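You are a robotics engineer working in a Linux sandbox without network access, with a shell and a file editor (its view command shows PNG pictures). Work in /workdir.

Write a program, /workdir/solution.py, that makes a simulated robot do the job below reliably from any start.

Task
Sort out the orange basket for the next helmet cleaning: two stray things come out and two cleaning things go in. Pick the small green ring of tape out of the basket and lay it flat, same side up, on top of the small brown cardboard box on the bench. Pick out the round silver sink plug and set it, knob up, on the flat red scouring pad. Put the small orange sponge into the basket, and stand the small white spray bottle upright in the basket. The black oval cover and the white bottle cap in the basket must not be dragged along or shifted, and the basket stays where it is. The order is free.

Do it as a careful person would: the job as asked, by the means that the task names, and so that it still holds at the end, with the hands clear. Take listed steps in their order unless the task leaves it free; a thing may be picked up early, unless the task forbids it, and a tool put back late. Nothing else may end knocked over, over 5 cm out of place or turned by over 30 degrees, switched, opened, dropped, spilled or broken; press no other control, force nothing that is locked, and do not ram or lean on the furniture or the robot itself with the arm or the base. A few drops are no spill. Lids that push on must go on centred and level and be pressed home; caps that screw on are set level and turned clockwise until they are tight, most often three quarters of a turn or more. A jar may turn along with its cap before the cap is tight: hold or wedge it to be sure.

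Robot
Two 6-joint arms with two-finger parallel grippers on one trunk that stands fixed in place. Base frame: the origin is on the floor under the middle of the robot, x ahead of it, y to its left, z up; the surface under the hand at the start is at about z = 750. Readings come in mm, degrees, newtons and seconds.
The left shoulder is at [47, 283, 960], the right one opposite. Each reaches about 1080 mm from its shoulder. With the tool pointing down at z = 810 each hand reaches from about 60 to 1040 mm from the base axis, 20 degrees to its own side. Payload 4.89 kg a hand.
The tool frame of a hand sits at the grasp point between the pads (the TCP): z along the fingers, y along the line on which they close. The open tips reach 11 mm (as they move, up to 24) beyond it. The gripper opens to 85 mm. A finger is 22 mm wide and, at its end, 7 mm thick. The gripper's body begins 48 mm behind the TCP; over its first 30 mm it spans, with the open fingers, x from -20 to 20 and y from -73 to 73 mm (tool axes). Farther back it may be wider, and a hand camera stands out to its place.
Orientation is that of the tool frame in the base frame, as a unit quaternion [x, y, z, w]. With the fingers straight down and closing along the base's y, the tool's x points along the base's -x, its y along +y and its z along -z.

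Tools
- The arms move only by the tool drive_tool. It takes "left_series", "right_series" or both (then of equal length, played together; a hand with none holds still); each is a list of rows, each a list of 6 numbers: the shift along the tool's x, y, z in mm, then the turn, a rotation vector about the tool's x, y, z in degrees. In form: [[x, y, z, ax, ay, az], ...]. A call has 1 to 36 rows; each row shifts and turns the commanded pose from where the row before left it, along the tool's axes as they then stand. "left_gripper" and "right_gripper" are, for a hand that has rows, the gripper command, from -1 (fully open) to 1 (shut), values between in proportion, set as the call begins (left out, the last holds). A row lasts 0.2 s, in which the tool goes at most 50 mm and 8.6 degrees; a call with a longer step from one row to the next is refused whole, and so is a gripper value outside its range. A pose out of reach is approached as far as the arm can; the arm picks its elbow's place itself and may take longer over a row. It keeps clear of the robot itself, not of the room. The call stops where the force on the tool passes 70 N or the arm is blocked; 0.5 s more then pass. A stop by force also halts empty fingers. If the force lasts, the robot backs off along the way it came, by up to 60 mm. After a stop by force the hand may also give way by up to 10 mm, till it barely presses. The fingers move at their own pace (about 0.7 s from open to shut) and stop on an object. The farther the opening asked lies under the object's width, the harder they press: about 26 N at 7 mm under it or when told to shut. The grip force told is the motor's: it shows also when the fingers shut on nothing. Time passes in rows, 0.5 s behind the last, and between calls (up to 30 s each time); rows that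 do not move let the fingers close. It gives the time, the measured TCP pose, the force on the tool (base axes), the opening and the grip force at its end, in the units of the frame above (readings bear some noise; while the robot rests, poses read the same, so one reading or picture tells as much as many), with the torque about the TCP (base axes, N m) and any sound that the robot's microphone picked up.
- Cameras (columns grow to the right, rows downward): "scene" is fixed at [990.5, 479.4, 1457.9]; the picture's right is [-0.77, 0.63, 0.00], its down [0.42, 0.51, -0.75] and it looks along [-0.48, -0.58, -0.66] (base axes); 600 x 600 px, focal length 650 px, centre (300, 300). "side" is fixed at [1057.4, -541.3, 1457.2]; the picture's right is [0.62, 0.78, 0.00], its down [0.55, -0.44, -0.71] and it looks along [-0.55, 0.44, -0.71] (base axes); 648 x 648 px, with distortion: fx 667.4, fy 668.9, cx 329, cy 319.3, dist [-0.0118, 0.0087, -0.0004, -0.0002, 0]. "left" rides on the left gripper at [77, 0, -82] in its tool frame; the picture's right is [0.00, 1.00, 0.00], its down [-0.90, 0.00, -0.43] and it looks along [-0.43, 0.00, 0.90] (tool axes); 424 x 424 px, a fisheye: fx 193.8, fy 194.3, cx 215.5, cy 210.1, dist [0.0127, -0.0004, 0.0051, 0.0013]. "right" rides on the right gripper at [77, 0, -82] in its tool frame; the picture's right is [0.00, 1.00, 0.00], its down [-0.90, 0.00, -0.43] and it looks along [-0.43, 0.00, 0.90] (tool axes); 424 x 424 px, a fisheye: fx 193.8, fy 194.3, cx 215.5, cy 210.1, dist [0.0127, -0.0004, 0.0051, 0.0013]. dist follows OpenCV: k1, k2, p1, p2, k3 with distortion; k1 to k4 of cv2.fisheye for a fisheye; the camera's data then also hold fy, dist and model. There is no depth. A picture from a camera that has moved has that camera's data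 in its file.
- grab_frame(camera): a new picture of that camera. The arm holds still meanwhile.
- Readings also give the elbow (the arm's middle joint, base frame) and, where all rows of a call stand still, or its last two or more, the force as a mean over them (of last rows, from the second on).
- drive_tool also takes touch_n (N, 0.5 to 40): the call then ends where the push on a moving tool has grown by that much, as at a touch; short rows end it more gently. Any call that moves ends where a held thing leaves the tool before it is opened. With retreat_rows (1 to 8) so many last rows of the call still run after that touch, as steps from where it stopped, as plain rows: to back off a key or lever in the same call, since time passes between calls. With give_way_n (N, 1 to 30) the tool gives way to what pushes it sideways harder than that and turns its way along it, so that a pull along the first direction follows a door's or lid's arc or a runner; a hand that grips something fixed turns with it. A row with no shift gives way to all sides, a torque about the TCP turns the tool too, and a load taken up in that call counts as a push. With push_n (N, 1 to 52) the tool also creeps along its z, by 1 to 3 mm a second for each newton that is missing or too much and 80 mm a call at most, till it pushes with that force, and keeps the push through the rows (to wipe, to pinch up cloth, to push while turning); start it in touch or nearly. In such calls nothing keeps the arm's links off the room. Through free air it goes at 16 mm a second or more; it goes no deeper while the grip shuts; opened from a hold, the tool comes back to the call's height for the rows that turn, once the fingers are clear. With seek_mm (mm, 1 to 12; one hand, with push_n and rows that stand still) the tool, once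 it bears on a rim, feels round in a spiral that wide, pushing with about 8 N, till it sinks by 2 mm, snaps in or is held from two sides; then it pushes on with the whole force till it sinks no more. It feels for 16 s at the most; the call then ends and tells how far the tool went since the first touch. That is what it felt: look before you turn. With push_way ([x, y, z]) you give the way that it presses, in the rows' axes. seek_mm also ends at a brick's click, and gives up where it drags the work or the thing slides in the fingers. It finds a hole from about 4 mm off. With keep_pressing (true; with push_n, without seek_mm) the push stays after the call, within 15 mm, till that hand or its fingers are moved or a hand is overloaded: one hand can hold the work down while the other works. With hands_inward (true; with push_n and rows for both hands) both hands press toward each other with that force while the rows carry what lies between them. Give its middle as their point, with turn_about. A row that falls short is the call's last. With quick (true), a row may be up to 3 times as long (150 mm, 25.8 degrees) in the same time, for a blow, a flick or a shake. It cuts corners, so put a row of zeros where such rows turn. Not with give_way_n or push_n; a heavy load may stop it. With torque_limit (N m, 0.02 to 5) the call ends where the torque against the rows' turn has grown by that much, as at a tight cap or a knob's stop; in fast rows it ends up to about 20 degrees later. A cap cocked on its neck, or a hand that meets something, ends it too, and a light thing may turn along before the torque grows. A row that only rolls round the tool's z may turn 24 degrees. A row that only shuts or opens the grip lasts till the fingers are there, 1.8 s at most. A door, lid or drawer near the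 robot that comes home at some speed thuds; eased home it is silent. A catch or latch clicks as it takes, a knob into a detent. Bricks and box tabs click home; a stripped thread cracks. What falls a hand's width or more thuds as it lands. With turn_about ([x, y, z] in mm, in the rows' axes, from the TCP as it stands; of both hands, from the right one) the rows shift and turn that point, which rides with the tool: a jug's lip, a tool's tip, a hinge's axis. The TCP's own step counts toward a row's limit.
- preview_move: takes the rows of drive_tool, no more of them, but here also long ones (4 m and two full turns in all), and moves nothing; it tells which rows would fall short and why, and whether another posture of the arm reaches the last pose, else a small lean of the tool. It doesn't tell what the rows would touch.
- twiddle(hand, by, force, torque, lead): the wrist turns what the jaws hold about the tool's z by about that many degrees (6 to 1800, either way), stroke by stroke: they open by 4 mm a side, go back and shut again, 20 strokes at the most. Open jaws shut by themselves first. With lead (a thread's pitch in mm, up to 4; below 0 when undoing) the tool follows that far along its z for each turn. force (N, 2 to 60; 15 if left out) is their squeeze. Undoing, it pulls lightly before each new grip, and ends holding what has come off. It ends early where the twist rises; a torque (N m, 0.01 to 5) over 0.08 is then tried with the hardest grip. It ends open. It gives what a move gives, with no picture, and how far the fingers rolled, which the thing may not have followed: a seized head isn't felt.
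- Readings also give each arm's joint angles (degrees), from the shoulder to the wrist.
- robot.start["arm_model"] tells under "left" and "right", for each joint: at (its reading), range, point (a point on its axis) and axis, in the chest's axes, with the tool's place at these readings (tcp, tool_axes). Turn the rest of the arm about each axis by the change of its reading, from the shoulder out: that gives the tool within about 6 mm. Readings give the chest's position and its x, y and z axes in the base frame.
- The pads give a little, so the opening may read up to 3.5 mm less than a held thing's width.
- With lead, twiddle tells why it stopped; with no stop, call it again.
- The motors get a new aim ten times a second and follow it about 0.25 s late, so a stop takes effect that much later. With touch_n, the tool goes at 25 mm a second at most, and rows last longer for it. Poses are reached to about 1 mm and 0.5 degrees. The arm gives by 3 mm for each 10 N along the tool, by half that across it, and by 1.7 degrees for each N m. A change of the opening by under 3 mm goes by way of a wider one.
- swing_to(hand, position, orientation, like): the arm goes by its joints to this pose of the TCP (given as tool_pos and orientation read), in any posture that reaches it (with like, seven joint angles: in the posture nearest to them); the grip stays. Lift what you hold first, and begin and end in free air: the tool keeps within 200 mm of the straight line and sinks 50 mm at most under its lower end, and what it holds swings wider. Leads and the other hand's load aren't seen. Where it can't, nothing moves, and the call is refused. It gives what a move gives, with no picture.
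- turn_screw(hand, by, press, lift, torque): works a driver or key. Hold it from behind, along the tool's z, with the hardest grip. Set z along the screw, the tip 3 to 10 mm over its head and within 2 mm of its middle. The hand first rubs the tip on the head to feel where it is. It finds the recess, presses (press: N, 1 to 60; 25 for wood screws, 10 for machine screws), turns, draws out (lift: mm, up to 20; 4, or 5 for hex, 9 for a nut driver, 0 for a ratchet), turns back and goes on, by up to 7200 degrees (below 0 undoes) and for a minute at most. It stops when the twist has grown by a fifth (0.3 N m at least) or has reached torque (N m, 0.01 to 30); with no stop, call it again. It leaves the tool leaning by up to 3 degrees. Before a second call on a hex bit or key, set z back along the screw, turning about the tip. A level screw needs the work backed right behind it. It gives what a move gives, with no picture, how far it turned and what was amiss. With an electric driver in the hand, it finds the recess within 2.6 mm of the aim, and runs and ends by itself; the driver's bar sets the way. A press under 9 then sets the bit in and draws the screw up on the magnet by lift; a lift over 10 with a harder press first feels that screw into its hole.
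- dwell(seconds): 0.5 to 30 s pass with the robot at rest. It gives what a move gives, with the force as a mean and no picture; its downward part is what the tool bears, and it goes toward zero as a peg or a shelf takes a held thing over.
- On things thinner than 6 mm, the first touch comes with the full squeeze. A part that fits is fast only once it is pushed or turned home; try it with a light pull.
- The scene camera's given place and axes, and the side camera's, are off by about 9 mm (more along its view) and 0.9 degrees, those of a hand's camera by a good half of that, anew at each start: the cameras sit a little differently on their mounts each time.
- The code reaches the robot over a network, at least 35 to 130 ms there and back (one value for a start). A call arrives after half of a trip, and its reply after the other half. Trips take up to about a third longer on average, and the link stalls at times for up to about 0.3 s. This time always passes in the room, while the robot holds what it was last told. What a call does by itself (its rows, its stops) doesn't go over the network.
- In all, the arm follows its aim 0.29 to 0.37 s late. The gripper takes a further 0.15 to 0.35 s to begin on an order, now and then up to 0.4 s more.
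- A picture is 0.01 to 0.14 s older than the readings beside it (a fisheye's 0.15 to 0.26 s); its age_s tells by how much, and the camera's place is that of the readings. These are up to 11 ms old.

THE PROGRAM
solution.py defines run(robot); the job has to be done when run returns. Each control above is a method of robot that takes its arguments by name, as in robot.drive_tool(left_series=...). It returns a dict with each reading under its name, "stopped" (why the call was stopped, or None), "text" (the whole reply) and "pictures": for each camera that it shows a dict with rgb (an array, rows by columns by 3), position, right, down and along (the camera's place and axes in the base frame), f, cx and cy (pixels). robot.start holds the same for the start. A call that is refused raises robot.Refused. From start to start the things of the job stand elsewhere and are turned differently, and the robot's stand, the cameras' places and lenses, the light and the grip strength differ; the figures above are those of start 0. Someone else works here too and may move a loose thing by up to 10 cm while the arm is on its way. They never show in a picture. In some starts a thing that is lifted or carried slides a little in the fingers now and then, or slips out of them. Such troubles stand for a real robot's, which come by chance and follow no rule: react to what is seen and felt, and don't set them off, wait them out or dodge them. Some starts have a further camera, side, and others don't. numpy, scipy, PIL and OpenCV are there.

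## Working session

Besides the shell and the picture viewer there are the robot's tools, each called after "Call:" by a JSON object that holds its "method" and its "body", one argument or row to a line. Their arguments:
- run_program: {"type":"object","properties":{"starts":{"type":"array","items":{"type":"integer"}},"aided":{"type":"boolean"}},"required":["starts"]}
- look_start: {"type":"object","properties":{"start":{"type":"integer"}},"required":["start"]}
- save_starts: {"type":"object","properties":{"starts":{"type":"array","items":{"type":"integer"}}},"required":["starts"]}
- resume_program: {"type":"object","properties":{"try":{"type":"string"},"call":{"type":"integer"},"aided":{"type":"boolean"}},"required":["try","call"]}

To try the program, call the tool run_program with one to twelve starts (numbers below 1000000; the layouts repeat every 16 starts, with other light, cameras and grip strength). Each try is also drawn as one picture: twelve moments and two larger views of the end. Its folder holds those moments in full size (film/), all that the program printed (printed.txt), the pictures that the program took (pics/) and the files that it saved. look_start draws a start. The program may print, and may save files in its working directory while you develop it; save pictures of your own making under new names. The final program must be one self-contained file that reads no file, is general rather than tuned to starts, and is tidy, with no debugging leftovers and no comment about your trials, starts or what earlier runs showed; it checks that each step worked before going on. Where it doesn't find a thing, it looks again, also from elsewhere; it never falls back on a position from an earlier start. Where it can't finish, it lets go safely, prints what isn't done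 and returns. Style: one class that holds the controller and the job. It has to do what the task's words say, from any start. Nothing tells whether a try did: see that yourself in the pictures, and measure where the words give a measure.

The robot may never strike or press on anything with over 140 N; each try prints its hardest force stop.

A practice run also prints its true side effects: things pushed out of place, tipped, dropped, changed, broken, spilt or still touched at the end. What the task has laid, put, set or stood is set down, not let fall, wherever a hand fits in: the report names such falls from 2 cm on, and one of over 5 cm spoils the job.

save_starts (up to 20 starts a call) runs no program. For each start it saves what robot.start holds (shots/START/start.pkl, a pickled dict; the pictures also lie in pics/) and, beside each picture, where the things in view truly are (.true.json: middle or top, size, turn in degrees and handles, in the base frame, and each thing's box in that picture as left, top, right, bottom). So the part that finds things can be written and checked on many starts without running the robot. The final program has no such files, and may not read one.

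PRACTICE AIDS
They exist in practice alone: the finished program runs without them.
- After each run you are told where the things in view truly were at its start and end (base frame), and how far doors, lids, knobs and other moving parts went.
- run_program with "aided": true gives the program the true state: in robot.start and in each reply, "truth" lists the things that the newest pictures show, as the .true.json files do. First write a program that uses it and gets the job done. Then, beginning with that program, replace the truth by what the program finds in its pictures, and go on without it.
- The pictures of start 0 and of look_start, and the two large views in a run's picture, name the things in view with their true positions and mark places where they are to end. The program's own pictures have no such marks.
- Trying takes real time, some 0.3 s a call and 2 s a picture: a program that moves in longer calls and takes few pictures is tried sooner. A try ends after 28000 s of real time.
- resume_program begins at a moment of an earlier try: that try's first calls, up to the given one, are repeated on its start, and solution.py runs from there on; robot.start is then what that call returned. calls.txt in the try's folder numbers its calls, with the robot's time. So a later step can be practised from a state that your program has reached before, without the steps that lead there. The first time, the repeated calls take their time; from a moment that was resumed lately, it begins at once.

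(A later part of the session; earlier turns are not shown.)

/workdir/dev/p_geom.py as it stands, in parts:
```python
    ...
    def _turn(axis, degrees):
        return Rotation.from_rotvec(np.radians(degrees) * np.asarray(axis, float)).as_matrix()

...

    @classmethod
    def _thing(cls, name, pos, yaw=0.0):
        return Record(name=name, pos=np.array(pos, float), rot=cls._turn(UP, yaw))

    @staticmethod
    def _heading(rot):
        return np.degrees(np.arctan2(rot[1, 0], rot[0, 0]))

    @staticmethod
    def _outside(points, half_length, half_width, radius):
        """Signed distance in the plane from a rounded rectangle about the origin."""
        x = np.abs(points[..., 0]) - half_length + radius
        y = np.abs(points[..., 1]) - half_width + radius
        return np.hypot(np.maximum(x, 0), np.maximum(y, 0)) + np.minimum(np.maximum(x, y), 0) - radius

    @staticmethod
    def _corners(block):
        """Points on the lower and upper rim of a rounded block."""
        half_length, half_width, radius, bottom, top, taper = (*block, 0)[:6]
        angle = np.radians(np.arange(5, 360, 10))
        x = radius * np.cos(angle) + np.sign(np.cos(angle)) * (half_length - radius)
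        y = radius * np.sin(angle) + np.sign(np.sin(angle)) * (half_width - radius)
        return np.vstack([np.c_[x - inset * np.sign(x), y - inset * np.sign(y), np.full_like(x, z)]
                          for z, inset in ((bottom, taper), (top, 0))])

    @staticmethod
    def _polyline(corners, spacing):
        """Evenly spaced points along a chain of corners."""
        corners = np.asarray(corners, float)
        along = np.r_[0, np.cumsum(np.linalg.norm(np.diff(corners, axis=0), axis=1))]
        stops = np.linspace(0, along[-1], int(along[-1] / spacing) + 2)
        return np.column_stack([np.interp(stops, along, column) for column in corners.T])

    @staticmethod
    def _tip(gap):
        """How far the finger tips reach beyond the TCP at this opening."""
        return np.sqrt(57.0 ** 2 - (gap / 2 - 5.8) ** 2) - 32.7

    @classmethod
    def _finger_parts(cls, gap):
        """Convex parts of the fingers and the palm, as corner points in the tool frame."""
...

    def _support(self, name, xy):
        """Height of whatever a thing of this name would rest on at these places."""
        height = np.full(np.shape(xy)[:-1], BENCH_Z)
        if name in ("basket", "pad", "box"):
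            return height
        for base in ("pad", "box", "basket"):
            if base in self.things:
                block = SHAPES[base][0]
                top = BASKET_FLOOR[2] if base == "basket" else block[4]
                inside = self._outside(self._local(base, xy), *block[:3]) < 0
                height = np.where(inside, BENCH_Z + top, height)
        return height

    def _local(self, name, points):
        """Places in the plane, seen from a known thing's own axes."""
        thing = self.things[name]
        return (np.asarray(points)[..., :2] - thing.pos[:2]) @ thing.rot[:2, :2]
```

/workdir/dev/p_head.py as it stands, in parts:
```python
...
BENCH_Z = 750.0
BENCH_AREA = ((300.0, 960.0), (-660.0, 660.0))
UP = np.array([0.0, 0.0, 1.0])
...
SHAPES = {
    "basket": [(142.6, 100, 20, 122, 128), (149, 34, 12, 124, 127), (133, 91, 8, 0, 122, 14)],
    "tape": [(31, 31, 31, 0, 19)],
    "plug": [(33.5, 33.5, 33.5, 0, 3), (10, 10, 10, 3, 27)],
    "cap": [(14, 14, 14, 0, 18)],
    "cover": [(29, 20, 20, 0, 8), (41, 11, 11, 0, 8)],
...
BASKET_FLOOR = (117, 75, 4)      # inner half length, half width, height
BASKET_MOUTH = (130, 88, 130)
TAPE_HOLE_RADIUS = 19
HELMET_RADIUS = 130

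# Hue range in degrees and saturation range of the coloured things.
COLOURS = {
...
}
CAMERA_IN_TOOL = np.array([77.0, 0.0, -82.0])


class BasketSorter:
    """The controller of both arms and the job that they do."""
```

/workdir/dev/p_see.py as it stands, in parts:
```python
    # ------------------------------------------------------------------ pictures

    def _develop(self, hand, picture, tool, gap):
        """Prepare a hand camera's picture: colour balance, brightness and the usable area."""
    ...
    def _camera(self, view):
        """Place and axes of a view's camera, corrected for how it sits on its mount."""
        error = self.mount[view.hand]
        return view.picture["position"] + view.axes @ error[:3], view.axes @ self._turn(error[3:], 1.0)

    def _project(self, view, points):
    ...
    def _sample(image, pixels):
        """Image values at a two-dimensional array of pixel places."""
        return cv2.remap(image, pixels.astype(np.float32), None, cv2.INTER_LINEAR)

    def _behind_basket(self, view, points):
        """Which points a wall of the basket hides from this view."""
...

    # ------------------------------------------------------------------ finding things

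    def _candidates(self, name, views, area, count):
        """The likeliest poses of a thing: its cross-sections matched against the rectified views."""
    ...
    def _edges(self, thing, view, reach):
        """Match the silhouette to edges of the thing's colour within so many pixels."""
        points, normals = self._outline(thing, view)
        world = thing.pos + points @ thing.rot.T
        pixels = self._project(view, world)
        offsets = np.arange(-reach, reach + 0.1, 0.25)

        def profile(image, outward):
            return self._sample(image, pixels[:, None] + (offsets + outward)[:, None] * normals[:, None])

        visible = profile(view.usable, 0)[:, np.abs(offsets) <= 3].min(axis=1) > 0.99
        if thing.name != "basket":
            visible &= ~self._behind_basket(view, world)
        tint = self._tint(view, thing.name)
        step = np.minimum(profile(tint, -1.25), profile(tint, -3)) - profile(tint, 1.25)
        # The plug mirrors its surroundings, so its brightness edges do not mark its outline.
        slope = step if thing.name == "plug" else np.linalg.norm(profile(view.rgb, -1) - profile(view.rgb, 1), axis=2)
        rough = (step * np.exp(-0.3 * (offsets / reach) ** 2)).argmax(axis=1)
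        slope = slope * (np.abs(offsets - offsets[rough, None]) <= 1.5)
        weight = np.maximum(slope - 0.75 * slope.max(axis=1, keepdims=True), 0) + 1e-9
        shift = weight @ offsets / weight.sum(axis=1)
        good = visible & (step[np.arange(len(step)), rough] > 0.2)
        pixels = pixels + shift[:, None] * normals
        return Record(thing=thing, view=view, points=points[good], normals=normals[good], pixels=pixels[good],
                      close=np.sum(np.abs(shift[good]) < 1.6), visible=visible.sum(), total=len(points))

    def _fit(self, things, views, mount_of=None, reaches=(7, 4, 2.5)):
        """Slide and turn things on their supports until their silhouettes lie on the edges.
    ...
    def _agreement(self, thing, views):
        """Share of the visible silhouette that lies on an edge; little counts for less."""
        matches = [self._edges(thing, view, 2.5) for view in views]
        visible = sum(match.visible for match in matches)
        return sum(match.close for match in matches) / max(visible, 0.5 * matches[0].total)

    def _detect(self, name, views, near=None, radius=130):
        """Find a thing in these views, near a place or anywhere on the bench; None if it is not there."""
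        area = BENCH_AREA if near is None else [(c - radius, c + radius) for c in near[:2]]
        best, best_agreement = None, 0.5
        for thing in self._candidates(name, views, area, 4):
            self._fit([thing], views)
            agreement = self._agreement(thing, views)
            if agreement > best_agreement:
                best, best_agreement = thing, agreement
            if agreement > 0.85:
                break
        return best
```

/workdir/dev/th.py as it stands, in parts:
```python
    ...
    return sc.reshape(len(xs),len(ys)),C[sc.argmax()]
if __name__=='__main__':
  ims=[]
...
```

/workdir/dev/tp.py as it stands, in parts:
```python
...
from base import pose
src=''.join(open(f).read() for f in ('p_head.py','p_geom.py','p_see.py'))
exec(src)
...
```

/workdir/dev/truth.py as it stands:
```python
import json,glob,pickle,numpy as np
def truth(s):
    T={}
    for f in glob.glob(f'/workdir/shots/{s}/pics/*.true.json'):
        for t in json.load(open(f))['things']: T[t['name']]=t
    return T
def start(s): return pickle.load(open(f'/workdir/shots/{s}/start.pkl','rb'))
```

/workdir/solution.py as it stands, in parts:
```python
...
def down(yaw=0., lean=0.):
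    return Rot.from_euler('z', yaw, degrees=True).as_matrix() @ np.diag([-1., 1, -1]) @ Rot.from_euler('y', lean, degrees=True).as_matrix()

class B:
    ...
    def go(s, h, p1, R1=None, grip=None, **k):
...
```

```bash
cd /workdir/dev; python3 - <<'E'
s=open('p_head.py').read()
s=s.replace('''HELMET_RADIUS = 130
''','''HELMET_RADIUS = 130
HELMET_CENTRE_Z = BENCH_Z + 128
''')
s=s.replace('''CAMERA_IN_TOOL = np.array([77.0, 0.0, -82.0])
''','''
# How a thing is held: its width between the pads for each way round, the play of the open
# fingers, and the heights over its foot of the grip point and of the lowest finger corner.
GRIPS = {
    "tape": Record(widths=(62,), play=14, height=10, lowest=3),
    "plug": Record(widths=(20,), play=18, height=19, lowest=10),
    "sponge": Record(widths=(35, 47), play=18, height=12, lowest=3),
    "bottle": Record(widths=(24.5,), play=24, height=119, lowest=108),
}
TARGETS = {"tape": "box", "plug": "pad", "sponge": "basket", "bottle": "basket"}

SIDE = {"left": 1, "right": -1}
FULL_GAP = 85.2
CAMERA_IN_TOOL = np.array([77.0, 0.0, -82.0])
WRIST_BACK, WRIST_LINK, WRIST_OFFSET = 242, 100, 134
ARM_REACH = 800                  # from the shoulder to the end of the forearm
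ROLL_LIMIT = 160
HIGH_Z = BENCH_Z + 380           # TCP height that clears everything on the bench
LEANS = (0, -10, 10, -18, 18, -26, 26, -34, 34)
''')
s+='''    def __init__(self, robot):
        self.robot = robot
        self.reading = robot.start
        self.things = {}
        self.helmet = None
        self.held = None
        self.grey = {}
        self.mount = {hand: np.zeros(6) for hand in SIDE}
        self.attitude = {hand: (self._heading(-self._tool(hand).rot), 0.0) for hand in SIDE}
        self.shoulder = {hand: np.add(robot.start["chest position"], robot.start["arm_model"][hand]["point"][0])
                         for hand in SIDE}

'''
open('p_head.py','w').write(s)

s=open('p_geom.py').read()
s=s.replace('''    def _support(self''','''    @classmethod
    def _hand_points(cls, gap):
        """Points on the surface of the fingers, the gripper's body and its cameras, in the tool frame."""
        faces = [face for part in cls._finger_parts(gap) for face in (*part, part.mean(axis=0))]
        faces += [[(x, y, z) for x, z in profile] for profile, half in (
            ([(-27, -82), (-54, -82), (-54, -121), (-27, -121)], 17),
            ([(38, -118), (65, -92), (88, -81), (99, -104), (76, -116)], 14)) for y in (-half, 0, half)]
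        ring = np.radians(np.arange(0, 360, 20))
        body = [np.c_[40 * np.cos(ring), 40 * np.sin(ring), np.full(len(ring), z)] for z in range(-98, -200, -16)]
        return np.vstack([cls._polyline([*face, face[0]], 10) for face in faces] + body)

    @classmethod
    def _orientation(cls, yaw, lean):
        """Tool axes with the fingers down, leant about their closing line, then turned about the vertical."""
        return cls._turn(UP, yaw) @ np.diag([-1.0, 1.0, -1.0]) @ cls._turn((0, 1, 0), lean)

    def _distance(self, thing, points):
        """Signed distance of points from a thing."""
        local = (points - thing.pos) @ thing.rot
        z = local[..., 2]
        if thing.name == "basket":
            length, width = (np.interp(z, (BASKET_FLOOR[2], BASKET_MOUTH[2] - 8), (BASKET_FLOOR[i], BASKET_MOUTH[i]))
                             for i in (0, 1))
            rim = np.minimum(*(self._outside(local, *block[:3]) for block in SHAPES["basket"][:2]))
            slabs = [(np.maximum(rim, -self._outside(local, length, width, 10)), z - BASKET_MOUTH[2])]
        else:
            slabs = [(self._outside(local, *block[:3]), np.maximum(z - block[4], block[3] - z))
                     for block in SHAPES[thing.name]]
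        return np.min([np.hypot(np.maximum(across, 0), np.maximum(upward, 0))
                       + np.minimum(np.maximum(across, upward), 0) for across, upward in slabs], axis=0)

    def _clearance(self, points, ignore=()):
        """Distance of points from the nearest known obstacle."""
        room = np.full(points.shape[:-1], 100.0)
        for thing in self.things.values():
            if thing.name not in ignore:
                near = np.all(np.abs(points - thing.pos) < SHAPES[thing.name][0][0] + [100, 100, 250], axis=-1)
                room[near] = np.minimum(room[near], self._distance(thing, points[near]))
        if self.helmet is not None:
            offset = points - self.helmet
            offset[..., 2] = np.maximum(offset[..., 2], 0)
            room = np.minimum(room, np.linalg.norm(offset, axis=-1) - HELMET_RADIUS)
        return room

    def _support(self''')
open('p_geom.py','w').write(s)

s=open('p_see.py').read()
s=s.replace('''        if thing.name != "basket":
            visible &= ~self._behind_basket(view, world)
''','''        visible &= ~self._hidden(view, world, thing.name)
''')
s=s.replace('''    # ------------------------------------------------------------------ finding things
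''','''    def _hidden(self, view, points, name):
        """Which points of the named thing lie behind another known thing."""
        sight = self._camera(view)[0] - points
        sight /= np.linalg.norm(sight, axis=1, keepdims=True)
        rays = points[:, None] + np.arange(6.0, 200, 5)[:, None] * sight[:, None]
        hidden = np.zeros(len(points), bool)
        for other in self.things.values():
            if other.name == "basket" != name:
                hidden |= self._behind_basket(view, points)
            elif other.name != name and other.name in GRIPS:
                hidden |= self._distance(other, rays).min(axis=1) < 1.5
        return hidden

    # ------------------------------------------------------------------ finding things
''')
s+='''    def _detect_helmet(self, views):
        """Middle of the dark helmet's shell: the ball that is darker inside its outline than outside."""
        grid = np.stack(np.meshgrid(*(np.arange(low, high, 8.0) for low, high in BENCH_AREA)), axis=-1).reshape(-1, 2)
        centres = np.c_[grid, np.full(len(grid), HELMET_CENTRE_Z)][:, None]
        angle = np.radians(np.arange(0, 360, 7.5))[:, None]
        total, count = np.zeros((2, len(grid)))
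        for view in views:
            sight = self._camera(view)[0] - centres
            distance = np.linalg.norm(sight, axis=-1, keepdims=True)
            sight /= distance
            across = np.cross(sight, [1.0, 0.0, 0.0])
            across /= np.linalg.norm(across, axis=-1, keepdims=True)
            rise = np.minimum(HELMET_RADIUS / distance, 0.95)
            outward = rise * sight + np.sqrt(1 - rise ** 2) * (across * np.cos(angle)
                                                               + np.cross(sight, across) * np.sin(angle))
            rings = [self._project(view, centres + outward * (HELMET_RADIUS + step)) for step in (-22, -10, 10, 22)]
            levels = [self._sample(np.log(view.rgb.max(axis=2) + 0.05), ring) for ring in rings]
            inner, outer = np.mean(levels[:2], axis=0), np.mean(levels[2:], axis=0)
            seen = self._sample(view.usable, rings[0]) * self._sample(view.usable, rings[-1]) * (outward[..., 2] > -0.3)
            seen *= ~self._behind_basket(view, centres + outward * HELMET_RADIUS)
            total += np.sum(seen * np.clip(outer - inner, -0.4, 0.4 * (inner < 0.15)), axis=1)
            count += seen.sum(axis=1)
        score = total / (count + 20)
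        return centres[score.argmax(), 0] if score.max() > 0.08 else None

'''
open('p_see.py','w').write(s)
E
cat > p_move.py <<'E'
    # ------------------------------------------------------------------ moving

    def _tool(self, hand):
        return Record(pos=np.array(self.reading[f"{hand}_tool_pos"], float),
                      rot=Rotation.from_quat(self.reading[f"{hand}_orientation"]).as_matrix())

    def _gap(self, hand):
        return self.reading[f"{hand}_finger_gap"]

    def _drive(self, hand, rows, **options):
        """One call of the arm; keeps track of a held thing and tells whether the call was cut short."""
        self.reading = self.robot.drive_tool(**{f"{hand}_series": np.asarray(rows, float).tolist()}, **options)
        if self.held:
            tool, thing = self._tool(self.held.hand), self.things[self.held.name]
            thing.pos, thing.rot = tool.pos + tool.rot @ self.held.pos, tool.rot @ self.held.rot
            if self._gap(self.held.hand) < 0.6 * self.held.width:
                self.held = None
                raise RuntimeError(f"the {thing.name} slipped out of the fingers")
        return bool(self.reading["stopped"])

    def _set_gap(self, hand, gap):
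        self._drive(hand, np.zeros((6, 6)), **{f"{hand}_gripper": float(np.clip(1 - 2 * gap / FULL_GAP, -1, 1))})

    def _move(self, hand, pos, attitude=None, step=45.0, touch=None):
        """Go straight to a pose, at most step mm a row. With touch (N), tell whether something was met."""
        tool = self._tool(hand)
        begin = np.array(self.attitude[hand])
        turn = np.zeros(2) if attitude is None else attitude - begin
        rows = max(np.linalg.norm(pos - tool.pos) / step, np.linalg.norm(turn) / 7.5, 1)
        if touch:
            shares = np.linspace(0, 1, int(np.ceil(rows)) + 1)[1:]
        else:
            shares = (1 - np.cos(np.linspace(0, np.pi, int(np.ceil(rows * np.pi / 2)) + 1)[1:])) / 2
        start = tool.pos
        for batch in np.array_split(shares, -(-len(shares) // 35)):
            tool, series = self._tool(hand), []
            for share in batch:
                ahead = Record(pos=start + share * (pos - start), rot=self._orientation(*(begin + share * turn)))
                series.append([*(ahead.pos - tool.pos) @ tool.rot,
                               *Rotation.from_matrix(tool.rot.T @ ahead.rot).as_rotvec(degrees=True)])
                tool = ahead
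            try:
                stopped = self._drive(hand, [*series, np.zeros(6)], **({"touch_n": touch} if touch else {}))
            finally:
                self._note_attitude(hand, begin[0] + batch.mean() * turn[0])
            if stopped and touch:
                return True
            if stopped:
                raise RuntimeError(f"the {hand} arm was stopped: {self.reading['stopped']}")
        self.attitude[hand] = tuple(begin + turn)
        return False

    def _note_attitude(self, hand, rough_yaw):
        """Read yaw and lean off the tool, keeping count of whole turns."""
        rot = self._tool(hand).rot
        yaw = np.degrees(np.arctan2(-rot[0, 1], rot[1, 1]))
        self.attitude[hand] = (rough_yaw + (yaw - rough_yaw + 180) % 360 - 180, np.degrees(np.arcsin(rot[2, 0])))

    def _settle(self, hand, pos):
        """Take out what a longer move has left of its error."""
        for _ in range(3):
            if np.linalg.norm(self._tool(hand).pos - pos) > 1.0:
                self._move(hand, pos)

    def _rise(self, hand, z):
        pos = self._tool(hand).pos
        if pos[2] < z - 2:
            self._move(hand, np.array([pos[0], pos[1], z]), step=30)

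    def _arm(self, hand, pos, rot):
        """For TCP poses: the arm's heading, whether it reaches them, and points along its wrist and forearm."""
        shoulder, side = self.shoulder[hand], SIDE[hand]
        wrist = pos - WRIST_BACK * rot[..., 2]
        x, y = np.moveaxis((wrist - shoulder)[..., :2], -1, 0)
        heading = np.arctan2(y, x) + side * np.arcsin(np.minimum(WRIST_OFFSET / np.hypot(x, y), 1))
        across = np.stack([-np.sin(heading), np.cos(heading), np.zeros_like(heading)], axis=-1)
        link = np.cross(rot[..., 2], across)
        knuckle = wrist - WRIST_LINK * link / np.linalg.norm(link, axis=-1, keepdims=True)
        forearm = knuckle + side * WRIST_OFFSET * across
        stretch = np.linalg.norm(forearm - shoulder, axis=-1)
        joints = [wrist, knuckle, (knuckle + forearm) / 2] + [forearm + s * (shoulder - forearm) for s in (0, 0.15, 0.3)]
        return np.degrees(heading), (stretch < ARM_REACH) & (stretch > 200), np.stack(joints, axis=-2)

    def _room(self, hand, pos, rot, points, ignore):
        """For TCP poses: the least clearance of these tool points and of the arm; very low if out of reach."""
        _, reached, joints = self._arm(hand, pos, rot)
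        room = self._clearance(pos[:, None] + points @ np.swapaxes(rot, 1, 2), ignore).min(axis=1)
        return np.where(reached, np.minimum(room, self._clearance(joints, ignore).min(axis=1) - 60), -1000)

    def _travel(self, hand, pos, attitude):
        """Go to a pose: up, across at the lowest height that clears everything, and down."""
        other = next(name for name in SIDE if name != hand)
        if np.linalg.norm(self._tool(other).pos - self._rest(other)) > 20 > np.linalg.norm(self._tool(hand).pos - self._rest(hand)):
            self._park(other)
        start, begin = self._tool(hand).pos, np.array(self.attitude[hand])
        points, ignore = self._hand_points(self._gap(hand)), ()
        if self.held:
            corners = np.vstack([self._corners(block) for block in SHAPES[self.held.name]])
            points, ignore = np.vstack([points, self.held.pos + corners @ self.held.rot.T]), (self.held.name,)
        shares = np.linspace(0, 1, 30)
        rots = np.array([self._orientation(*(begin + share * (attitude - begin))) for share in shares])
        line = start + shares[:, None] * (pos - start)
        floors = np.arange(min(start[2], pos[2]), max(HIGH_Z + 60, start[2] + 1), 20)
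        paths = [np.linspace(*([*end[:2], max(end[2], floor)] for end in line[[0, -1]]), len(shares)) for floor in floors]
        rooms = [min(self._room(hand, path, rots, points, ignore).min(), 25) for path in paths]
        path = paths[int(np.argmax(rooms))]
        if max(rooms) < 3:
            raise RuntimeError(f"no free way for the {hand} hand")
        self._rise(hand, path[0, 2])
        self._move(hand, path[-1], attitude, step=35 if self.held else 45)
        if path[-1, 2] > pos[2] + 2:
            self._move(hand, pos, step=30)

    def _rest(self, hand):
        return np.array([340.0, self.shoulder[hand][1] + SIDE[hand] * 120, HIGH_Z])

    def _park(self, hand):
        if np.linalg.norm(self._tool(hand).pos - self._rest(hand)) > 20:
            self._travel(hand, self._rest(hand), (0.0, 0.0))

    # ------------------------------------------------------------------ looking

    def _look(self, hand):
        picture = self.robot.grab_frame(camera=hand)["pictures"][hand]
        return self._develop(hand, picture, self._tool(hand), self._gap(hand))

    def _look_from(self, hand, xy, height, roll=0.0):
        """A picture with the camera so high over a place on the bench, or as near to that as is safe."""
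        if self._gap(hand) < FULL_GAP - 5 and not self.held:
            self._set_gap(hand, FULL_GAP)
        eye = np.array([xy[0], xy[1], BENCH_Z + height])
        inward = np.append(self.shoulder[hand][:2] - eye[:2], 0)
        inward /= np.linalg.norm(inward)
        yaw = float(self._arm(hand, eye, self._orientation(0, 0))[0]) + roll
        rot = self._orientation(yaw, 0)
        shifts = np.array([back * inward + up * UP for back in range(0, 400, 20) for up in range(0, 200, 25)])
        places = eye - rot @ CAMERA_IN_TOOL + shifts
        rots = np.broadcast_to(rot, (len(places), 3, 3))
        free = self._room(hand, places, rots, self._hand_points(FULL_GAP), ()) > 30
        free &= self._arm(hand, places + 30 * UP, rots)[1]
        if not free.any():
            raise RuntimeError(f"the {hand} hand has no place to look from")
        self._travel(hand, places[free][np.linalg.norm(shifts[free], axis=1).argmin()], (yaw, 0.0))
        return self._look(hand)

    def _sweep(self, hand):
        """Places from which one hand's camera sees the bench, its own half first."""
        return [(x, SIDE[hand] * y) for x, y in ((600, 320), (450, 120), (720, 80), (450, 480), (560, -100))]

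    def _survey(self):
        """Find the basket and the helmet, calibrate both hand cameras, and note where all else stands."""
        for hand in SIDE:
            self._rise(hand, HIGH_Z)
        views = {}
        for hand in SIDE:
            self._move(hand, np.array([*np.add(self._sweep(hand)[0], [CAMERA_IN_TOOL[0], 0]), HIGH_Z]), (0.0, 0.0))
            views[hand] = self._look(hand)
        self._move("right", self._rest("right"))
        self._find_basket(list(views.values()))
        self.helmet = self._detect_helmet([views["left"]])
        if self.helmet is not None:
            closer = self._look_from("left", self.helmet[:2] - [HELMET_RADIUS + 60, 0], 460)
            self.helmet = self._detect_helmet([views["left"], closer])
        for hand in SIDE:
            self._calibrate(hand)
        for name in ("box", "pad", "sponge", "bottle"):
            thing = self._detect(name, list(views.values()))
            if thing:
                self.things[name] = thing

    def _find_basket(self, views):
        for xy in self._sweep("left")[1:]:
            found = self._candidates("basket", views, BENCH_AREA, 1)
            if found:
                self.things["basket"] = found[0]
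                return
            views = [self._look_from("left", xy, 460)]
        raise RuntimeError("the basket was not found")

    def _calibrate(self, hand):
        """Solve for the camera's seat on its mount from views of the basket with the hand turned three ways."""
        for _ in range(3):
            centre = self.things["basket"].pos
            views = [self._look_from(hand, centre, 370, roll) for roll in (-115, 0, 115)]
            self._find_basket(views[-1:])
            marks = [self.things["basket"]]
            marks += filter(None, (self._detect(name, views[-1:], marks[0].pos) for name in ("tape", "cap")))
            self._fit(marks, views, hand, (12, 7, 4, 2.5, 2.5))
            if all(self._agreement(mark, [view]) > 0.7 for mark in marks for view in views):
                marks += filter(None, (self._detect(name, views, marks[0].pos) for name in ("plug", "cover")))
                self.things.update((mark.name, mark) for mark in marks)
                return
            self.mount[hand] = np.zeros(6)
        raise RuntimeError(f"the {hand} camera could not be calibrated")

    def _refresh(self, view, needed=()):
        """Hold what is known against a new view; tell whether anything has moved or a needed thing is gone."""
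        changed = False
        for name in SHAPES:
            known = self.things.get(name)
            if known is None or self.held and name == self.held.name:
                continue
            match = self._edges(known, view, 2.5)
            far = np.linalg.norm((known.pos - view.picture["position"])[:2]) > 300
            if far or match.visible < 0.3 * match.total or match.close > 0.5 * match.visible:
                continue
            found = self._detect(name, [view], known.pos, least=0.5 if name in needed else 0.75)
            if found:
                self.things[name] = found
                changed |= np.linalg.norm(found.pos - known.pos) > 4 or name in ("basket", "box", "sponge")
            elif name in needed:
                changed = True
        return changed

    def _locate(self, hand, name):
        """Find a thing from straight above, looking first where it last was and then all over the bench."""
        known = self.things.get(name)
        height = 400 if name == "bottle" else 370 if name == "basket" else 280
        plan = [(xy, 460, None) for xy in self._sweep(hand)]
        if known is not None:
            plan = [(known.pos[:2] + shift, height, known.pos) for shift in ((0, 0), (-60, 50), (30, -70))] + plan
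        for xy, eye_height, near in plan:
            view = self._look_from(hand, xy, eye_height)
            self._refresh(view)
            thing = self._detect(name, [view], near, 160)
            if thing and (near is None or np.linalg.norm(thing.pos[:2] - xy) > 40):
                view = self._look_from(hand, thing.pos, height)
                thing = self._detect(name, [view], thing.pos, 50)
            if thing:
                self.things[name] = thing
                self._refresh(view)
                return thing
        raise RuntimeError(f"the {name} was not found")

E
cat > p_job.py <<'E'
    # ------------------------------------------------------------------ planning

    def _poses(self, hand, foot, yaws, lean, offset, gap, name):
        """Rate the hand poses that put a thing's foot (offset in the tool frame) at a place."""
        rots = np.array([self._orientation(yaw, lean) for yaw in yaws])
        places = foot - rots @ offset
        heading = self._arm(hand, places, rots)[0]
        roll = (yaws - heading + 180) % 360 - 180
        room = self._room(hand, places, rots, self._hand_points(gap), (name, "pad"))
        usable = (np.abs(roll) < ROLL_LIMIT) & self._arm(hand, places + self._hover(name) * UP, rots)[1]
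        room = np.where(usable, room, -1000)
        return [Record(pos=place, attitude=(yaw, lean), room=free, merit=min(free, 22) - 0.015 * abs(turn))
                for place, yaw, free, turn in zip(places, heading + roll, room, roll)]

    @staticmethod
    def _hover(name):
        """How far over its resting pose the hand waits to look."""
        return 150.0

    def _spots(self, name):
        """Places where a thing may be set down, each with the room that the thing has there."""
        target = self.things[TARGETS[name]]
        if target.name != "basket":
            return [(np.array([*target.pos[:2], BENCH_Z + SHAPES[target.name][0][4]]), 22.0)]
        grid = np.array([(x, y, BASKET_FLOOR[2]) for x in range(-100, 101, 5) for y in range(-55, 56, 5)], float)
        places = target.pos + grid @ target.rot.T
        half_length, half_width, radius = SHAPES[name][0][:3]
        size = np.hypot(half_length - radius, half_width - radius) + radius
        room = self._clearance(places + 5 * UP, (name,)) - size
        spots = []
        while len(spots) < 5 and room.max() > 4:
            best = room.argmax()
            spots.append((places[best], room[best]))
            room[np.linalg.norm(places - places[best], axis=1) < 25] = -1
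        return spots

    def _plan_set_down(self, hand, name, lean, offset, gap):
        """The roomiest pose in which a thing that is held like this stands on its target."""
        yaws = self._heading(self.things[TARGETS[name]].rot) + np.arange(0, 360, 15)
        best = Record(room=-1000, merit=-1000)
        for spot, room in self._spots(name):
            for pose in self._poses(hand, spot, yaws, lean, offset, gap, name):
                pose.merit = min(pose.merit, room) + 0.05 * room
                best = max(best, pose, key=lambda option: option.merit)
        return best

    def _plan_grip(self, hand, name):
        """The grip that leaves the most room both where the thing is and where it is to go."""
        thing, grip = self.things[name], GRIPS[name]
        best = Record(room=-1000, merit=-1000)
        for lean in LEANS:
            for way, width in enumerate(grip.widths):
                if best.merit >= 22 - 0.15 * abs(lean):
                    return best
                if len(grip.widths) > 1:
                    yaws = self._heading(thing.rot) + 90 * way + np.array([0, 180])
                else:
                    yaws = self._heading(self.things["basket"].rot) + np.arange(0, 360, 10)
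                sine, cosine = np.sin(np.radians(lean)), np.cos(np.radians(lean))
                inset = (grip.height - grip.lowest - 11 * abs(sine)) / cosine
                offset = np.array([0, 0, self._tip(width) - inset]) + grip.height * np.array([-sine, 0, cosine])
                gap = width + grip.play
                pose = max(self._poses(hand, thing.pos, yaws, lean, offset, gap, name), key=lambda option: option.merit)
                if pose.merit - 0.15 * abs(lean) > best.merit:
                    end = self._plan_set_down(hand, name, lean, offset, gap)
                    pose.merit = min(pose.merit, end.merit) - 0.15 * abs(lean)
                    pose.room, pose.width, pose.gap = min(pose.room, end.room), width, gap
                    best = max(best, pose, key=lambda option: option.merit)
        return best

    # ------------------------------------------------------------------ picking and placing

    def _approach(self, hand, name, plan, needed):
        """Bring the hand close over a planned pose, planning anew whenever a picture shows a change."""
        for _ in range(5):
            goal = plan()
            if goal.room < 2:
                raise RuntimeError(f"there is no room for the hand with the {name}")
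            hover = goal.pos + self._hover(name) * UP
            self._travel(hand, hover, goal.attitude)
            if not self.held:
                self._set_gap(hand, goal.gap)
            self._settle(hand, hover)
            if not self._refresh(self._look(hand), [needed]):
                met = self._move(hand, goal.pos + 35 * UP, step=10, touch=6)
                if not met and not self._refresh(self._look(hand), [needed]):
                    self._settle(hand, goal.pos + 35 * UP)
                    return goal
                self._rise(hand, hover[2])
            self._locate(hand, needed)
        raise RuntimeError(f"the hand did not get to the {needed}")

    def _pick(self, hand, name):
        goal = self._approach(hand, name, lambda: self._plan_grip(hand, name), name)
        if self._move(hand, goal.pos, step=4, touch=5) and self._tool(hand).pos[2] > goal.pos[2] + 3:
            raise RuntimeError(f"the fingers met something over the {name}")
        self._set_gap(hand, 0)
        if not 0.6 * goal.width < self._gap(hand) < goal.width + 5:
            self._set_gap(hand, goal.gap)
            raise RuntimeError(f"the fingers did not close on the {name}")
        tool, thing = self._tool(hand), self.things[name]
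        self.held = Record(name=name, hand=hand, width=self._gap(hand), gap=goal.gap,
                           pos=(thing.pos - tool.pos) @ tool.rot * [1, 0, 1], rot=tool.rot.T @ thing.rot)
        self._move(hand, tool.pos + 25 * UP, step=8)
        self._rise(hand, tool.pos[2] + self._hover(name))

    def _set_down(self, hand):
        held = self.held
        goal = self._approach(
            hand, held.name, lambda: self._plan_set_down(hand, held.name, self.attitude[hand][1], held.pos, held.gap),
            TARGETS[held.name])
        if not (self._move(hand, goal.pos + 8 * UP, step=4, touch=3) or self._move(hand, goal.pos - 10 * UP, step=1, touch=3)):
            raise RuntimeError(f"the {held.name} found nothing to rest on")
        self.held = None
        self._set_gap(hand, held.gap)
        self._move(hand, goal.pos + 30 * UP, step=8)
        self._rise(hand, goal.pos[2] + self._hover(held.name))

    def _in_place(self, name):
        """Whether a thing, as last seen, rests where the job wants it."""
        if name not in self.things or TARGETS[name] not in self.things:
            return False
        offset = self._local(TARGETS[name], self.things[name].pos)
        if TARGETS[name] == "basket":
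            return self._outside(offset, *BASKET_FLOOR[:2], 10) < 0
        return np.linalg.norm(offset) < (6 if name == "tape" else 14)

    def _transfer(self, hand, name):
        """Bring one thing to its place, and try again until a picture shows it there."""
        for attempt in range(6):
            try:
                if TARGETS[name] not in self.things:
                    self._locate(hand, TARGETS[name])
                self._locate(hand, name)
                if self._in_place(name):
                    return True
                self._pick(hand, name)
                self._set_down(hand)
            except RuntimeError as trouble:
                print(f"Trouble with the {name}: {trouble}.")
                self._rise(hand, HIGH_Z - 150)
        return False

    def run(self):
        self._survey()
        for name in ("tape", "plug"):
            self._transfer("right", name)
        order = ["sponge", "bottle"]
        if "sponge" in self.things and self._plan_grip("left", "sponge").room < 10:
            order.reverse()
        for name in order:
            self._transfer("left", name)
        self._park("left")


def run(robot):
    BasketSorter(robot).run()
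E
python3 - <<'E'
s=open('/workdir/dev/p_see.py').read()
s=s.replace("def _detect(self, name, views, near=None, radius=130):","def _detect(self, name, views, near=None, radius=130, least=0.5):").replace("best, best_agreement = None, 0.5","best, best_agreement = None, least")
open('/workdir/dev/p_see.py','w').write(s)
E
cat > wrap.py <<'E'


# ---- development wrapper
import pickle as _pk, time as _time, traceback as _tb
_NM={'insulating tape':'tape','plug':'plug','yellow oil bottle cap':'cap','spare pivot cover':'cover','pivot kit box':'box','scouring pad':'pad','orange applicator sponge':'sponge','small white spray bottle':'bottle','orange basket':'basket'}
class Dev(BasketSorter):
    def __init__(s, robot):
        s.f=open('dev.txt','w'); s.views=[]; s.truth={}; s.n=0
        g=robot.grab_frame
        class R:
            start=robot.start; Refused=robot.Refused
            def drive_tool(_,**k):
                s.n+=1; r=robot.drive_tool(**k); h='left' if 'left_series' in k else 'right'
                s.log('  drive',h[0],len(k[h+'_series']),{a:round(b,2) for a,b in k.items() if 'series' not in a},r[h+'_tool_pos'],'gap',r[h+'_finger_gap'],r[h+'_grip_force'],'F',r[h+'_contact_force'],r['stopped'] or '',*[l for l in r['text'].split('\n') if 'sound' in l or 'heard' in l])
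                return r
            def grab_frame(_,**k):
                s.n+=1; r=g(**k); s.now={_NM[t['name']]:t for t in r.get('truth',[]) if t['name'] in _NM}
                for n,t in s.now.items():
                    o=s.truth.get(n)
                    if o and np.linalg.norm(np.subtract(o['centre'],t['centre']))>1.8 and not (s.held and s.held.name==n): s.log('TRUTH moved',n,o['centre'],'->',t['centre'],'tilt',t.get('tilt'))
                    if s.held and s.held.name==n:
                        T=s._tool(s.held.hand); s.log('TRUTH in hand',n,np.round((t['centre']-T.pos)@T.rot,1),'tilt',t.get('tilt'))
                s.truth.update(s.now); return r
        super().__init__(R())
    def log(s,*a): print(s.n,s.reading['clock'] if hasattr(s,'reading') else 0,*a,file=s.f,flush=True)
    def err(s,t):
        if t is None: return None
        return (np.round(t.pos,1).tolist(),round(s._heading(t.rot)),'err',np.round(t.pos[:2]-s.truth[t.name]['centre'][:2],1).tolist() if t.name in s.truth else '')
    def _look(s,hand):
        import copy
        v=super()._look(hand)
        s.views.append(dict(n=s.n,hand=hand,picture=v.picture,tool=s._tool(hand),gap=s._gap(hand),truth=s.now,things=copy.deepcopy(s.things),held=copy.deepcopy(s.held),mount=copy.deepcopy(s.mount),grey=copy.deepcopy(s.grey)))
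        s.log('look',len(s.views)-1,hand,np.round(v.picture['position'])); return v
    def _detect(s,name,views,*a,**k):
        t=super()._detect(name,views,*a,**k); s.log('detect',name,s.err(t),t and round(s._agreement(t,views),2)); return t
    def _detect_helmet(s,v):
        h=super()._detect_helmet(v); s.log('helmet',h); return h
    def _calibrate(s,h): super()._calibrate(h); s.log('mount',h,np.round(s.mount[h],1))
    def _approach(s,hand,name,plan,*a):
        def p():
            t0=_time.process_time(); g=plan(); s.log('PLAN',name,{k:np.round(v,1).tolist() for k,v in vars(g).items()},round(_time.process_time()-t0,1)); return g
        return super()._approach(hand,name,p,*a)
    def _transfer(s,*a):
        s.log('TRANSFER',a); r=super()._transfer(*a); s.log('DONE',a,r); return r
def run(robot):
    d=Dev(robot)
    try: d.run()
    except Exception: print(_tb.format_exc()[-900:])
    _pk.dump(d.views,open('views.pkl','wb'))
E
cat > build.sh <<'E'
#!/bin/sh
cd /workdir/dev; cat p_head.py p_geom.py p_see.py p_move.py p_job.py > core.py
if [ "$1" = final ]; then cp core.py ../solution.py; else cat core.py wrap.py > ../solution.py; fi
python3 -m py_compile ../solution.py; rm -rf ../__pycache__
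E
chmod +x build.sh; ./build.sh
```

```text
(no output)
```

Call:
{"method": "run_program", "body": {
  "starts": [0],
  "aided": true
}}

```text
start 0: the program ran to its end; ended at 12 s after 7 calls; force stops 0; side effects: none; picture: runs/004_start0/film.png
truly, at the start (base frame, mm): insulating tape middle [581.0, 69.0, 763.0], turned 0.0 degrees; pivot kit box middle [721.0, -378.0, 770.0], turned 18.0 degrees; plug middle [696.0, 78.0, 767.0], turned 0.0 degrees; scouring pad middle [514.0, -200.0, 755.0], turned 31.0 degrees; orange applicator sponge middle [520.0, 300.0, 762.0]; basket top [611.0, 69.0, 754.0], turned 90.0 degrees; small white spray bottle middle [412.0, 209.0, 816.0], turned -175.0 degrees; spare pivot cover middle [513.0, 68.0, 758.0], turned 91.0 degrees; yellow oil bottle cap middle [637.0, 84.0, 763.0], turned 0.0 degrees; spray button middle [412.0, 209.0, 894.0], slid to -0.0 (shut 0.0, open 5.0); orange basket middle [611.0, 69.0, 815.0], turned 90.0 degrees; grey helmet visor middle [838.0, 343.0, 860.0], turned to -0.0 degrees (shut 0.0, open 75.0); grey helmet middle [838.0, 428.0, 879.0], turned 0.0 degrees; chin strap ring middle [901.0, 295.0, 755.0], turned -90.0 degrees
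truly, at the end (base frame, mm): insulating tape middle [581.0, 69.0, 763.0], turned 0.0 degrees; pivot kit box middle [721.0, -378.0, 770.0], turned 18.0 degrees; plug middle [696.0, 78.0, 767.0], turned 0.0 degrees; scouring pad middle [514.0, -200.0, 755.0], turned 31.0 degrees; orange applicator sponge middle [520.0, 300.0, 762.0]; basket top [611.0, 69.0, 754.0], turned 90.0 degrees; small white spray bottle middle [412.0, 209.0, 816.0], turned -175.0 degrees; spare pivot cover middle [513.0, 68.0, 758.0], turned 91.0 degrees; yellow oil bottle cap middle [637.0, 84.0, 763.0], turned 0.0 degrees; grey helmet visor middle [838.0, 343.0, 860.0], turned to -0.0 degrees (shut 0.0, open 75.0); grey helmet middle [838.0, 428.0, 879.0], turned 0.0 degrees; spray button middle [412.0, 209.0, 894.0], slid to -0.0 (shut 0.0, open 5.0); orange basket middle [611.0, 69.0, 815.0], turned 90.0 degrees
truly, parts that move: spray button slides from 0 (shut) to 5 (open) mm: -0 at the start, -0 to -0 on the way, -0 at the end; grey helmet visor turns from 0 (shut) to 75 (open) degrees: -0 at the start, -0 to -0 on the way, -0 at the end
 836, in run
    self._survey()
    ~~~~~~~~~~~~^^
  File "solution.py", line 619, in _survey
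    closer = self._look_from("left", self.helmet[:2] - [HELMET_RADIUS + 60, 0], 460)
  File "solution.py", line 596, in _look_from
    free = self._room(hand, places, rots, self._hand_points(FULL_GAP), ()) > 30
           ~~~~~~~~~~^^^^^^^^^^^^^^^^^^^^^^^^^^^^^^^^^^^^^^^^^^^^^^^^^^^^^
  File "solution.py", line 544, in _room
    room = self._clearance(pos[:, None] + points @ np.swapaxes(rot, 1, 2), ignore).min(axis=1)
           ~~~~~~~~~~~~~~~^^^^^^^^^^^^^^^^^^^^^^^^^^^^^^^^^^^^^^^^^^^^^^^^^^^^^^^^
  File "solution.py", line 175, in _clearance
    near = np.all(np.abs(points - thing.pos) < SHAPES[thing.name][0][0] + [100, 100, 250], axis=-1)
                                               ~~~~~~~~~~~~~~~~~~~~~~~~~^~~~~~~~~~~~~~~~~
TypeError: unsupported operand type(s) for +: 'float' and 'list'
```

```bash
cd /workdir/dev; sed -i 's/< SHAPES\[thing.name\]\[0\]\[0\] + \[100, 100, 250\], axis=-1)/< np.add(SHAPES[thing.name][0][0], [100, 100, 250]), axis=-1)/' p_geom.py; ./build.sh
cat > mock.py <<'E'
"""crude offline robot: python3 mock.py START [event ...]"""
import sys,os,copy,time
from truth import *
exec(open('/workdir/solution.py').read())
NM={v:k for k,v in _NM.items()}
COL=dict(basket=(190,85,45),tape=(70,130,70),plug=(150,140,135),cap=(225,225,225),cover=(40,40,40),box=(165,140,100),pad=(140,50,50),sponge=(225,115,40),bottle=(160,160,160))
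class Mock:
    class Refused(Exception): pass
    def __init__(m,s,hook=None):
        m.start=start(s); m.r={k:v for k,v in m.start.items() if k!='pictures'}; T=truth(s); m.hook=hook
        W=m.W=BasketSorter(m); m.held=None; m.minroom=99; m.calls=0
        for n,k in NM.items():
            t=T.get(k) or dict(T['basket'],centre=T['basket']['top'])
            W.things[n]=W._thing(n,[*t['centre'][:2],754 if n in('tape','cap','plug','cover') else 750],t.get('yaw',-10)+(90 if n in('basket','box') else 0))
        v=T['grey helmet visor']['centre']; W.helmet=np.array([v[0],v[1]+103,878.])
        m.tool={h:W._tool(h) for h in SIDE}; m.gap={h:85.2 for h in SIDE}
        u,v=np.meshgrid(np.arange(424.),np.arange(424.)); a,b=(u-215.5)/193.8,(v-210.1)/193.8; t=np.hypot(a,b)+1e-9
        m.rays=np.dstack([a/t*np.sin(t),b/t*np.sin(t),np.cos(t)])
    def reply(m,stopped=None):
        for h in SIDE:
            m.r[h+'_tool_pos']=m.tool[h].pos.round(1).tolist(); m.r[h+'_orientation']=Rotation.from_matrix(m.tool[h].rot).as_quat().tolist(); m.r[h+'_finger_gap']=m.gap[h]
        m.r['stopped']=stopped; m.r['clock']+=1; m.r['text']=''; return dict(m.r)
    def drop(m):
        t=m.W.things[m.held[0]]; m.held=None
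        t.pos[2]=m.W._support(t.name,t.pos[:2]); t.rot=m.W._turn(UP,m.W._heading(t.rot)) if abs(t.rot[2,2])>.9 or abs(t.rot[2,2])<.1 else t.rot
    def dwell(m,seconds): return m.reply()
    def drive_tool(m,touch_n=None,**k):
        h='left' if 'left_series' in k else 'right'; rows=np.array(k[h+'_series']); T=m.tool[h]; W=m.W; m.calls+=1
        assert 1<=len(rows)<=36 and np.linalg.norm(rows[:,:3],axis=1).max()<=50 and np.linalg.norm(rows[:,3:],axis=1).max()<=8.6,rows
        if h+'_gripper' in k:
            g=42.6*(1-k[h+'_gripper'])
            if m.held and g>m.gap[h]: m.drop()
            if g<5:
                for n,G in GRIPS.items():
                    t=W.things[n]
                    if np.linalg.norm(t.pos+t.rot[:,2]*G.height-T.pos-T.rot[:,2]*14)<14:
                        g=G.widths[int(abs(t.rot[:,0]@T.rot[:,1])>.7) if len(G.widths)>1 else 0]-1; m.held=(n,(t.pos-T.pos)@T.rot,T.rot.T@t.rot,h)
            m.gap[h]=g
        for r in rows:
            T.pos=T.pos+T.rot@r[:3]; T.rot=T.rot@Rotation.from_rotvec(r[3:],degrees=True).as_matrix()
            if not W._arm(h,T.pos,T.rot)[1]: print('OUT OF REACH',h,T.pos.round())
            ign=[n for n in GRIPS if np.linalg.norm((W.things[n].pos-T.pos)[:2])<25]
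            room=W._room(h,T.pos[None],T.rot[None],W._hand_points(m.gap[h]),ign+['pad'])[0]; m.minroom=min(m.minroom,room)
            if m.held and m.held[3]==h:
                t=W.things[m.held[0]]; t.pos=T.pos+T.rot@m.held[1]; t.rot=T.rot@m.held[2]
                if touch_n and t.pos[2]<W._support(t.name,t.pos[:2])-.5: m.r[h+'_contact_force']=[0,0,5]; return m.reply('touch')
            if m.hook and m.hook(m,h): return m.reply('lost')
        m.r[h+'_contact_force']=[0,0,0]
        return m.reply()
    def grab_frame(m,camera):
        T=m.tool[camera]; W=m.W
        pic=dict(position=T.pos+T.rot@[77,0,-82],right=T.rot@[0,1,0],down=T.rot@[-.9027,0,-.4302],along=T.rot@[-.4302,0,.9027],f=193.8,fy=193.8,cx=215.5,cy=210.1,dist=np.zeros(4))
        v=Record(hand=camera,picture=pic,axes=np.c_[pic['right'],pic['down'],pic['along']]); eye=pic['position']
        im=np.full((848,848,3),62,'u1'); d=m.rays@v.axes.T; o=W.helmet-eye
        im[cv2.resize(((d@o>0)&(o@o-(d@o)**2<128**2)).astype('u1'),None,fx=2,fy=2)>0]=30
        def fill(P,c):
            if ((P-eye)@pic['along']).min()>5: cv2.fillPoly(im,[((W._project(v,W._polyline(np.vstack([P,P[:1]]),6))*2+.5)*16).astype('i4')],c,shift=4)
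        def block(t,b,c):
            C=t.pos+W._corners(b)@t.rot.T
            for i in range(36): fill(C[[i,(i+1)%36,36+(i+1)%36,36+i]],c)
            fill(C[36:],c); fill(C[:36],c)
        for n in sorted(W.things,key=lambda n:(n not in('pad','basket'),W.things[n].pos[2]+SHAPES[n][-1][4])):
            for b in SHAPES[n]: block(W.things[n],b,COL[n.split()[-1]])
        for p in W._finger_parts(m.gap[camera]):
            for f in p: fill(T.pos+f@T.rot.T,(20,20,20))
        pic['rgb']=cv2.resize(im,(424,424),interpolation=cv2.INTER_AREA)
        return dict(pictures={camera:pic},truth=[dict(name=NM[n],centre=t.pos.round(1).tolist()) for n,t in W.things.items() if n in NM])
def trial(s,hook=None,setup=None):
    os.makedirs('/tmp/mock',exist_ok=True); os.chdir('/tmp/mock'); m=Mock(s,hook); t0=time.time()
    if setup: setup(m)
    run(m)
    print(s,{n:bool(m.W._in_place(n)) for n in TARGETS},'minroom',round(m.minroom,1),'calls',m.calls,'t',round(time.time()-t0),flush=True)
if __name__=='__main__':
    for s in sys.argv[1:]: trial(int(s))
E
python3 mock.py 0; grep -E "PLAN|helmet|mount" /tmp/mock/dev.txt
```

```text
0 {'tape': True, 'plug': True, 'sponge': True, 'bottle': True} minroom -8.7 calls 91 t 15
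7 5.0 helmet [836. 444. 878.]
9 6.0 helmet [836. 444. 878.]
15 9.0 mount left [ 0.1 -0.4  0.8 -0.  -0.  -0. ]
22 13.0 mount right [ 0.  -0.3  0.8  0.  -0.  -0. ]
24 14.0 PLAN tape {'pos': [581.0, 69.0, 775.4], 'attitude': [40.0, 0.0], 'room': 10.7, 'merit': 10.8, 'width': 62, 'gap': 76} 0.1
33 21.0 PLAN tape {'pos': [720.8, -377.8, 811.4], 'attitude': [-71.9, 0.0], 'room': 10.7, 'merit': 10.8} 0.0
47 31.0 PLAN plug {'pos': [690.6, 76.1, 790.4], 'attitude': [20.0, -18.0], 'room': 14.1, 'merit': 11.3, 'width': 20, 'gap': 38} 0.1
56 38.0 PLAN plug {'pos': [509.0, -201.8, 795.3], 'attitude': [16.0, -18.0], 'room': 40.0, 'merit': 23.0} 0.0
71 49.0 PLAN sponge {'pos': [522.7, 299.6, 777.6], 'attitude': [-10.2, 10.0], 'room': 17.1, 'merit': 16.2, 'width': 35, 'gap': 53} 0.5
80 56.0 PLAN sponge {'pos': [583.7, 69.0, 781.6], 'attitude': [-0.0, 10.0], 'room': 17.1, 'merit': 17.7} 0.0
89 62.0 PLAN sponge {'pos': [583.2, 69.0, 781.7], 'attitude': [-180.0, 0.0], 'room': 17.6, 'merit': 16.1} 0.0
103 72.0 PLAN bottle {'pos': [412.0, 209.0, 881.9], 'attitude': [-10.0, 0.0], 'room': 23.2, 'merit': 22.0, 'width': 24.5, 'gap': 48.5} 0.0
112 79.0 PLAN bottle {'pos': [681.1, 44.0, 886.0], 'attitude': [-15.0, 0.0], 'room': 23.2, 'merit': 23.3} 0.0
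```

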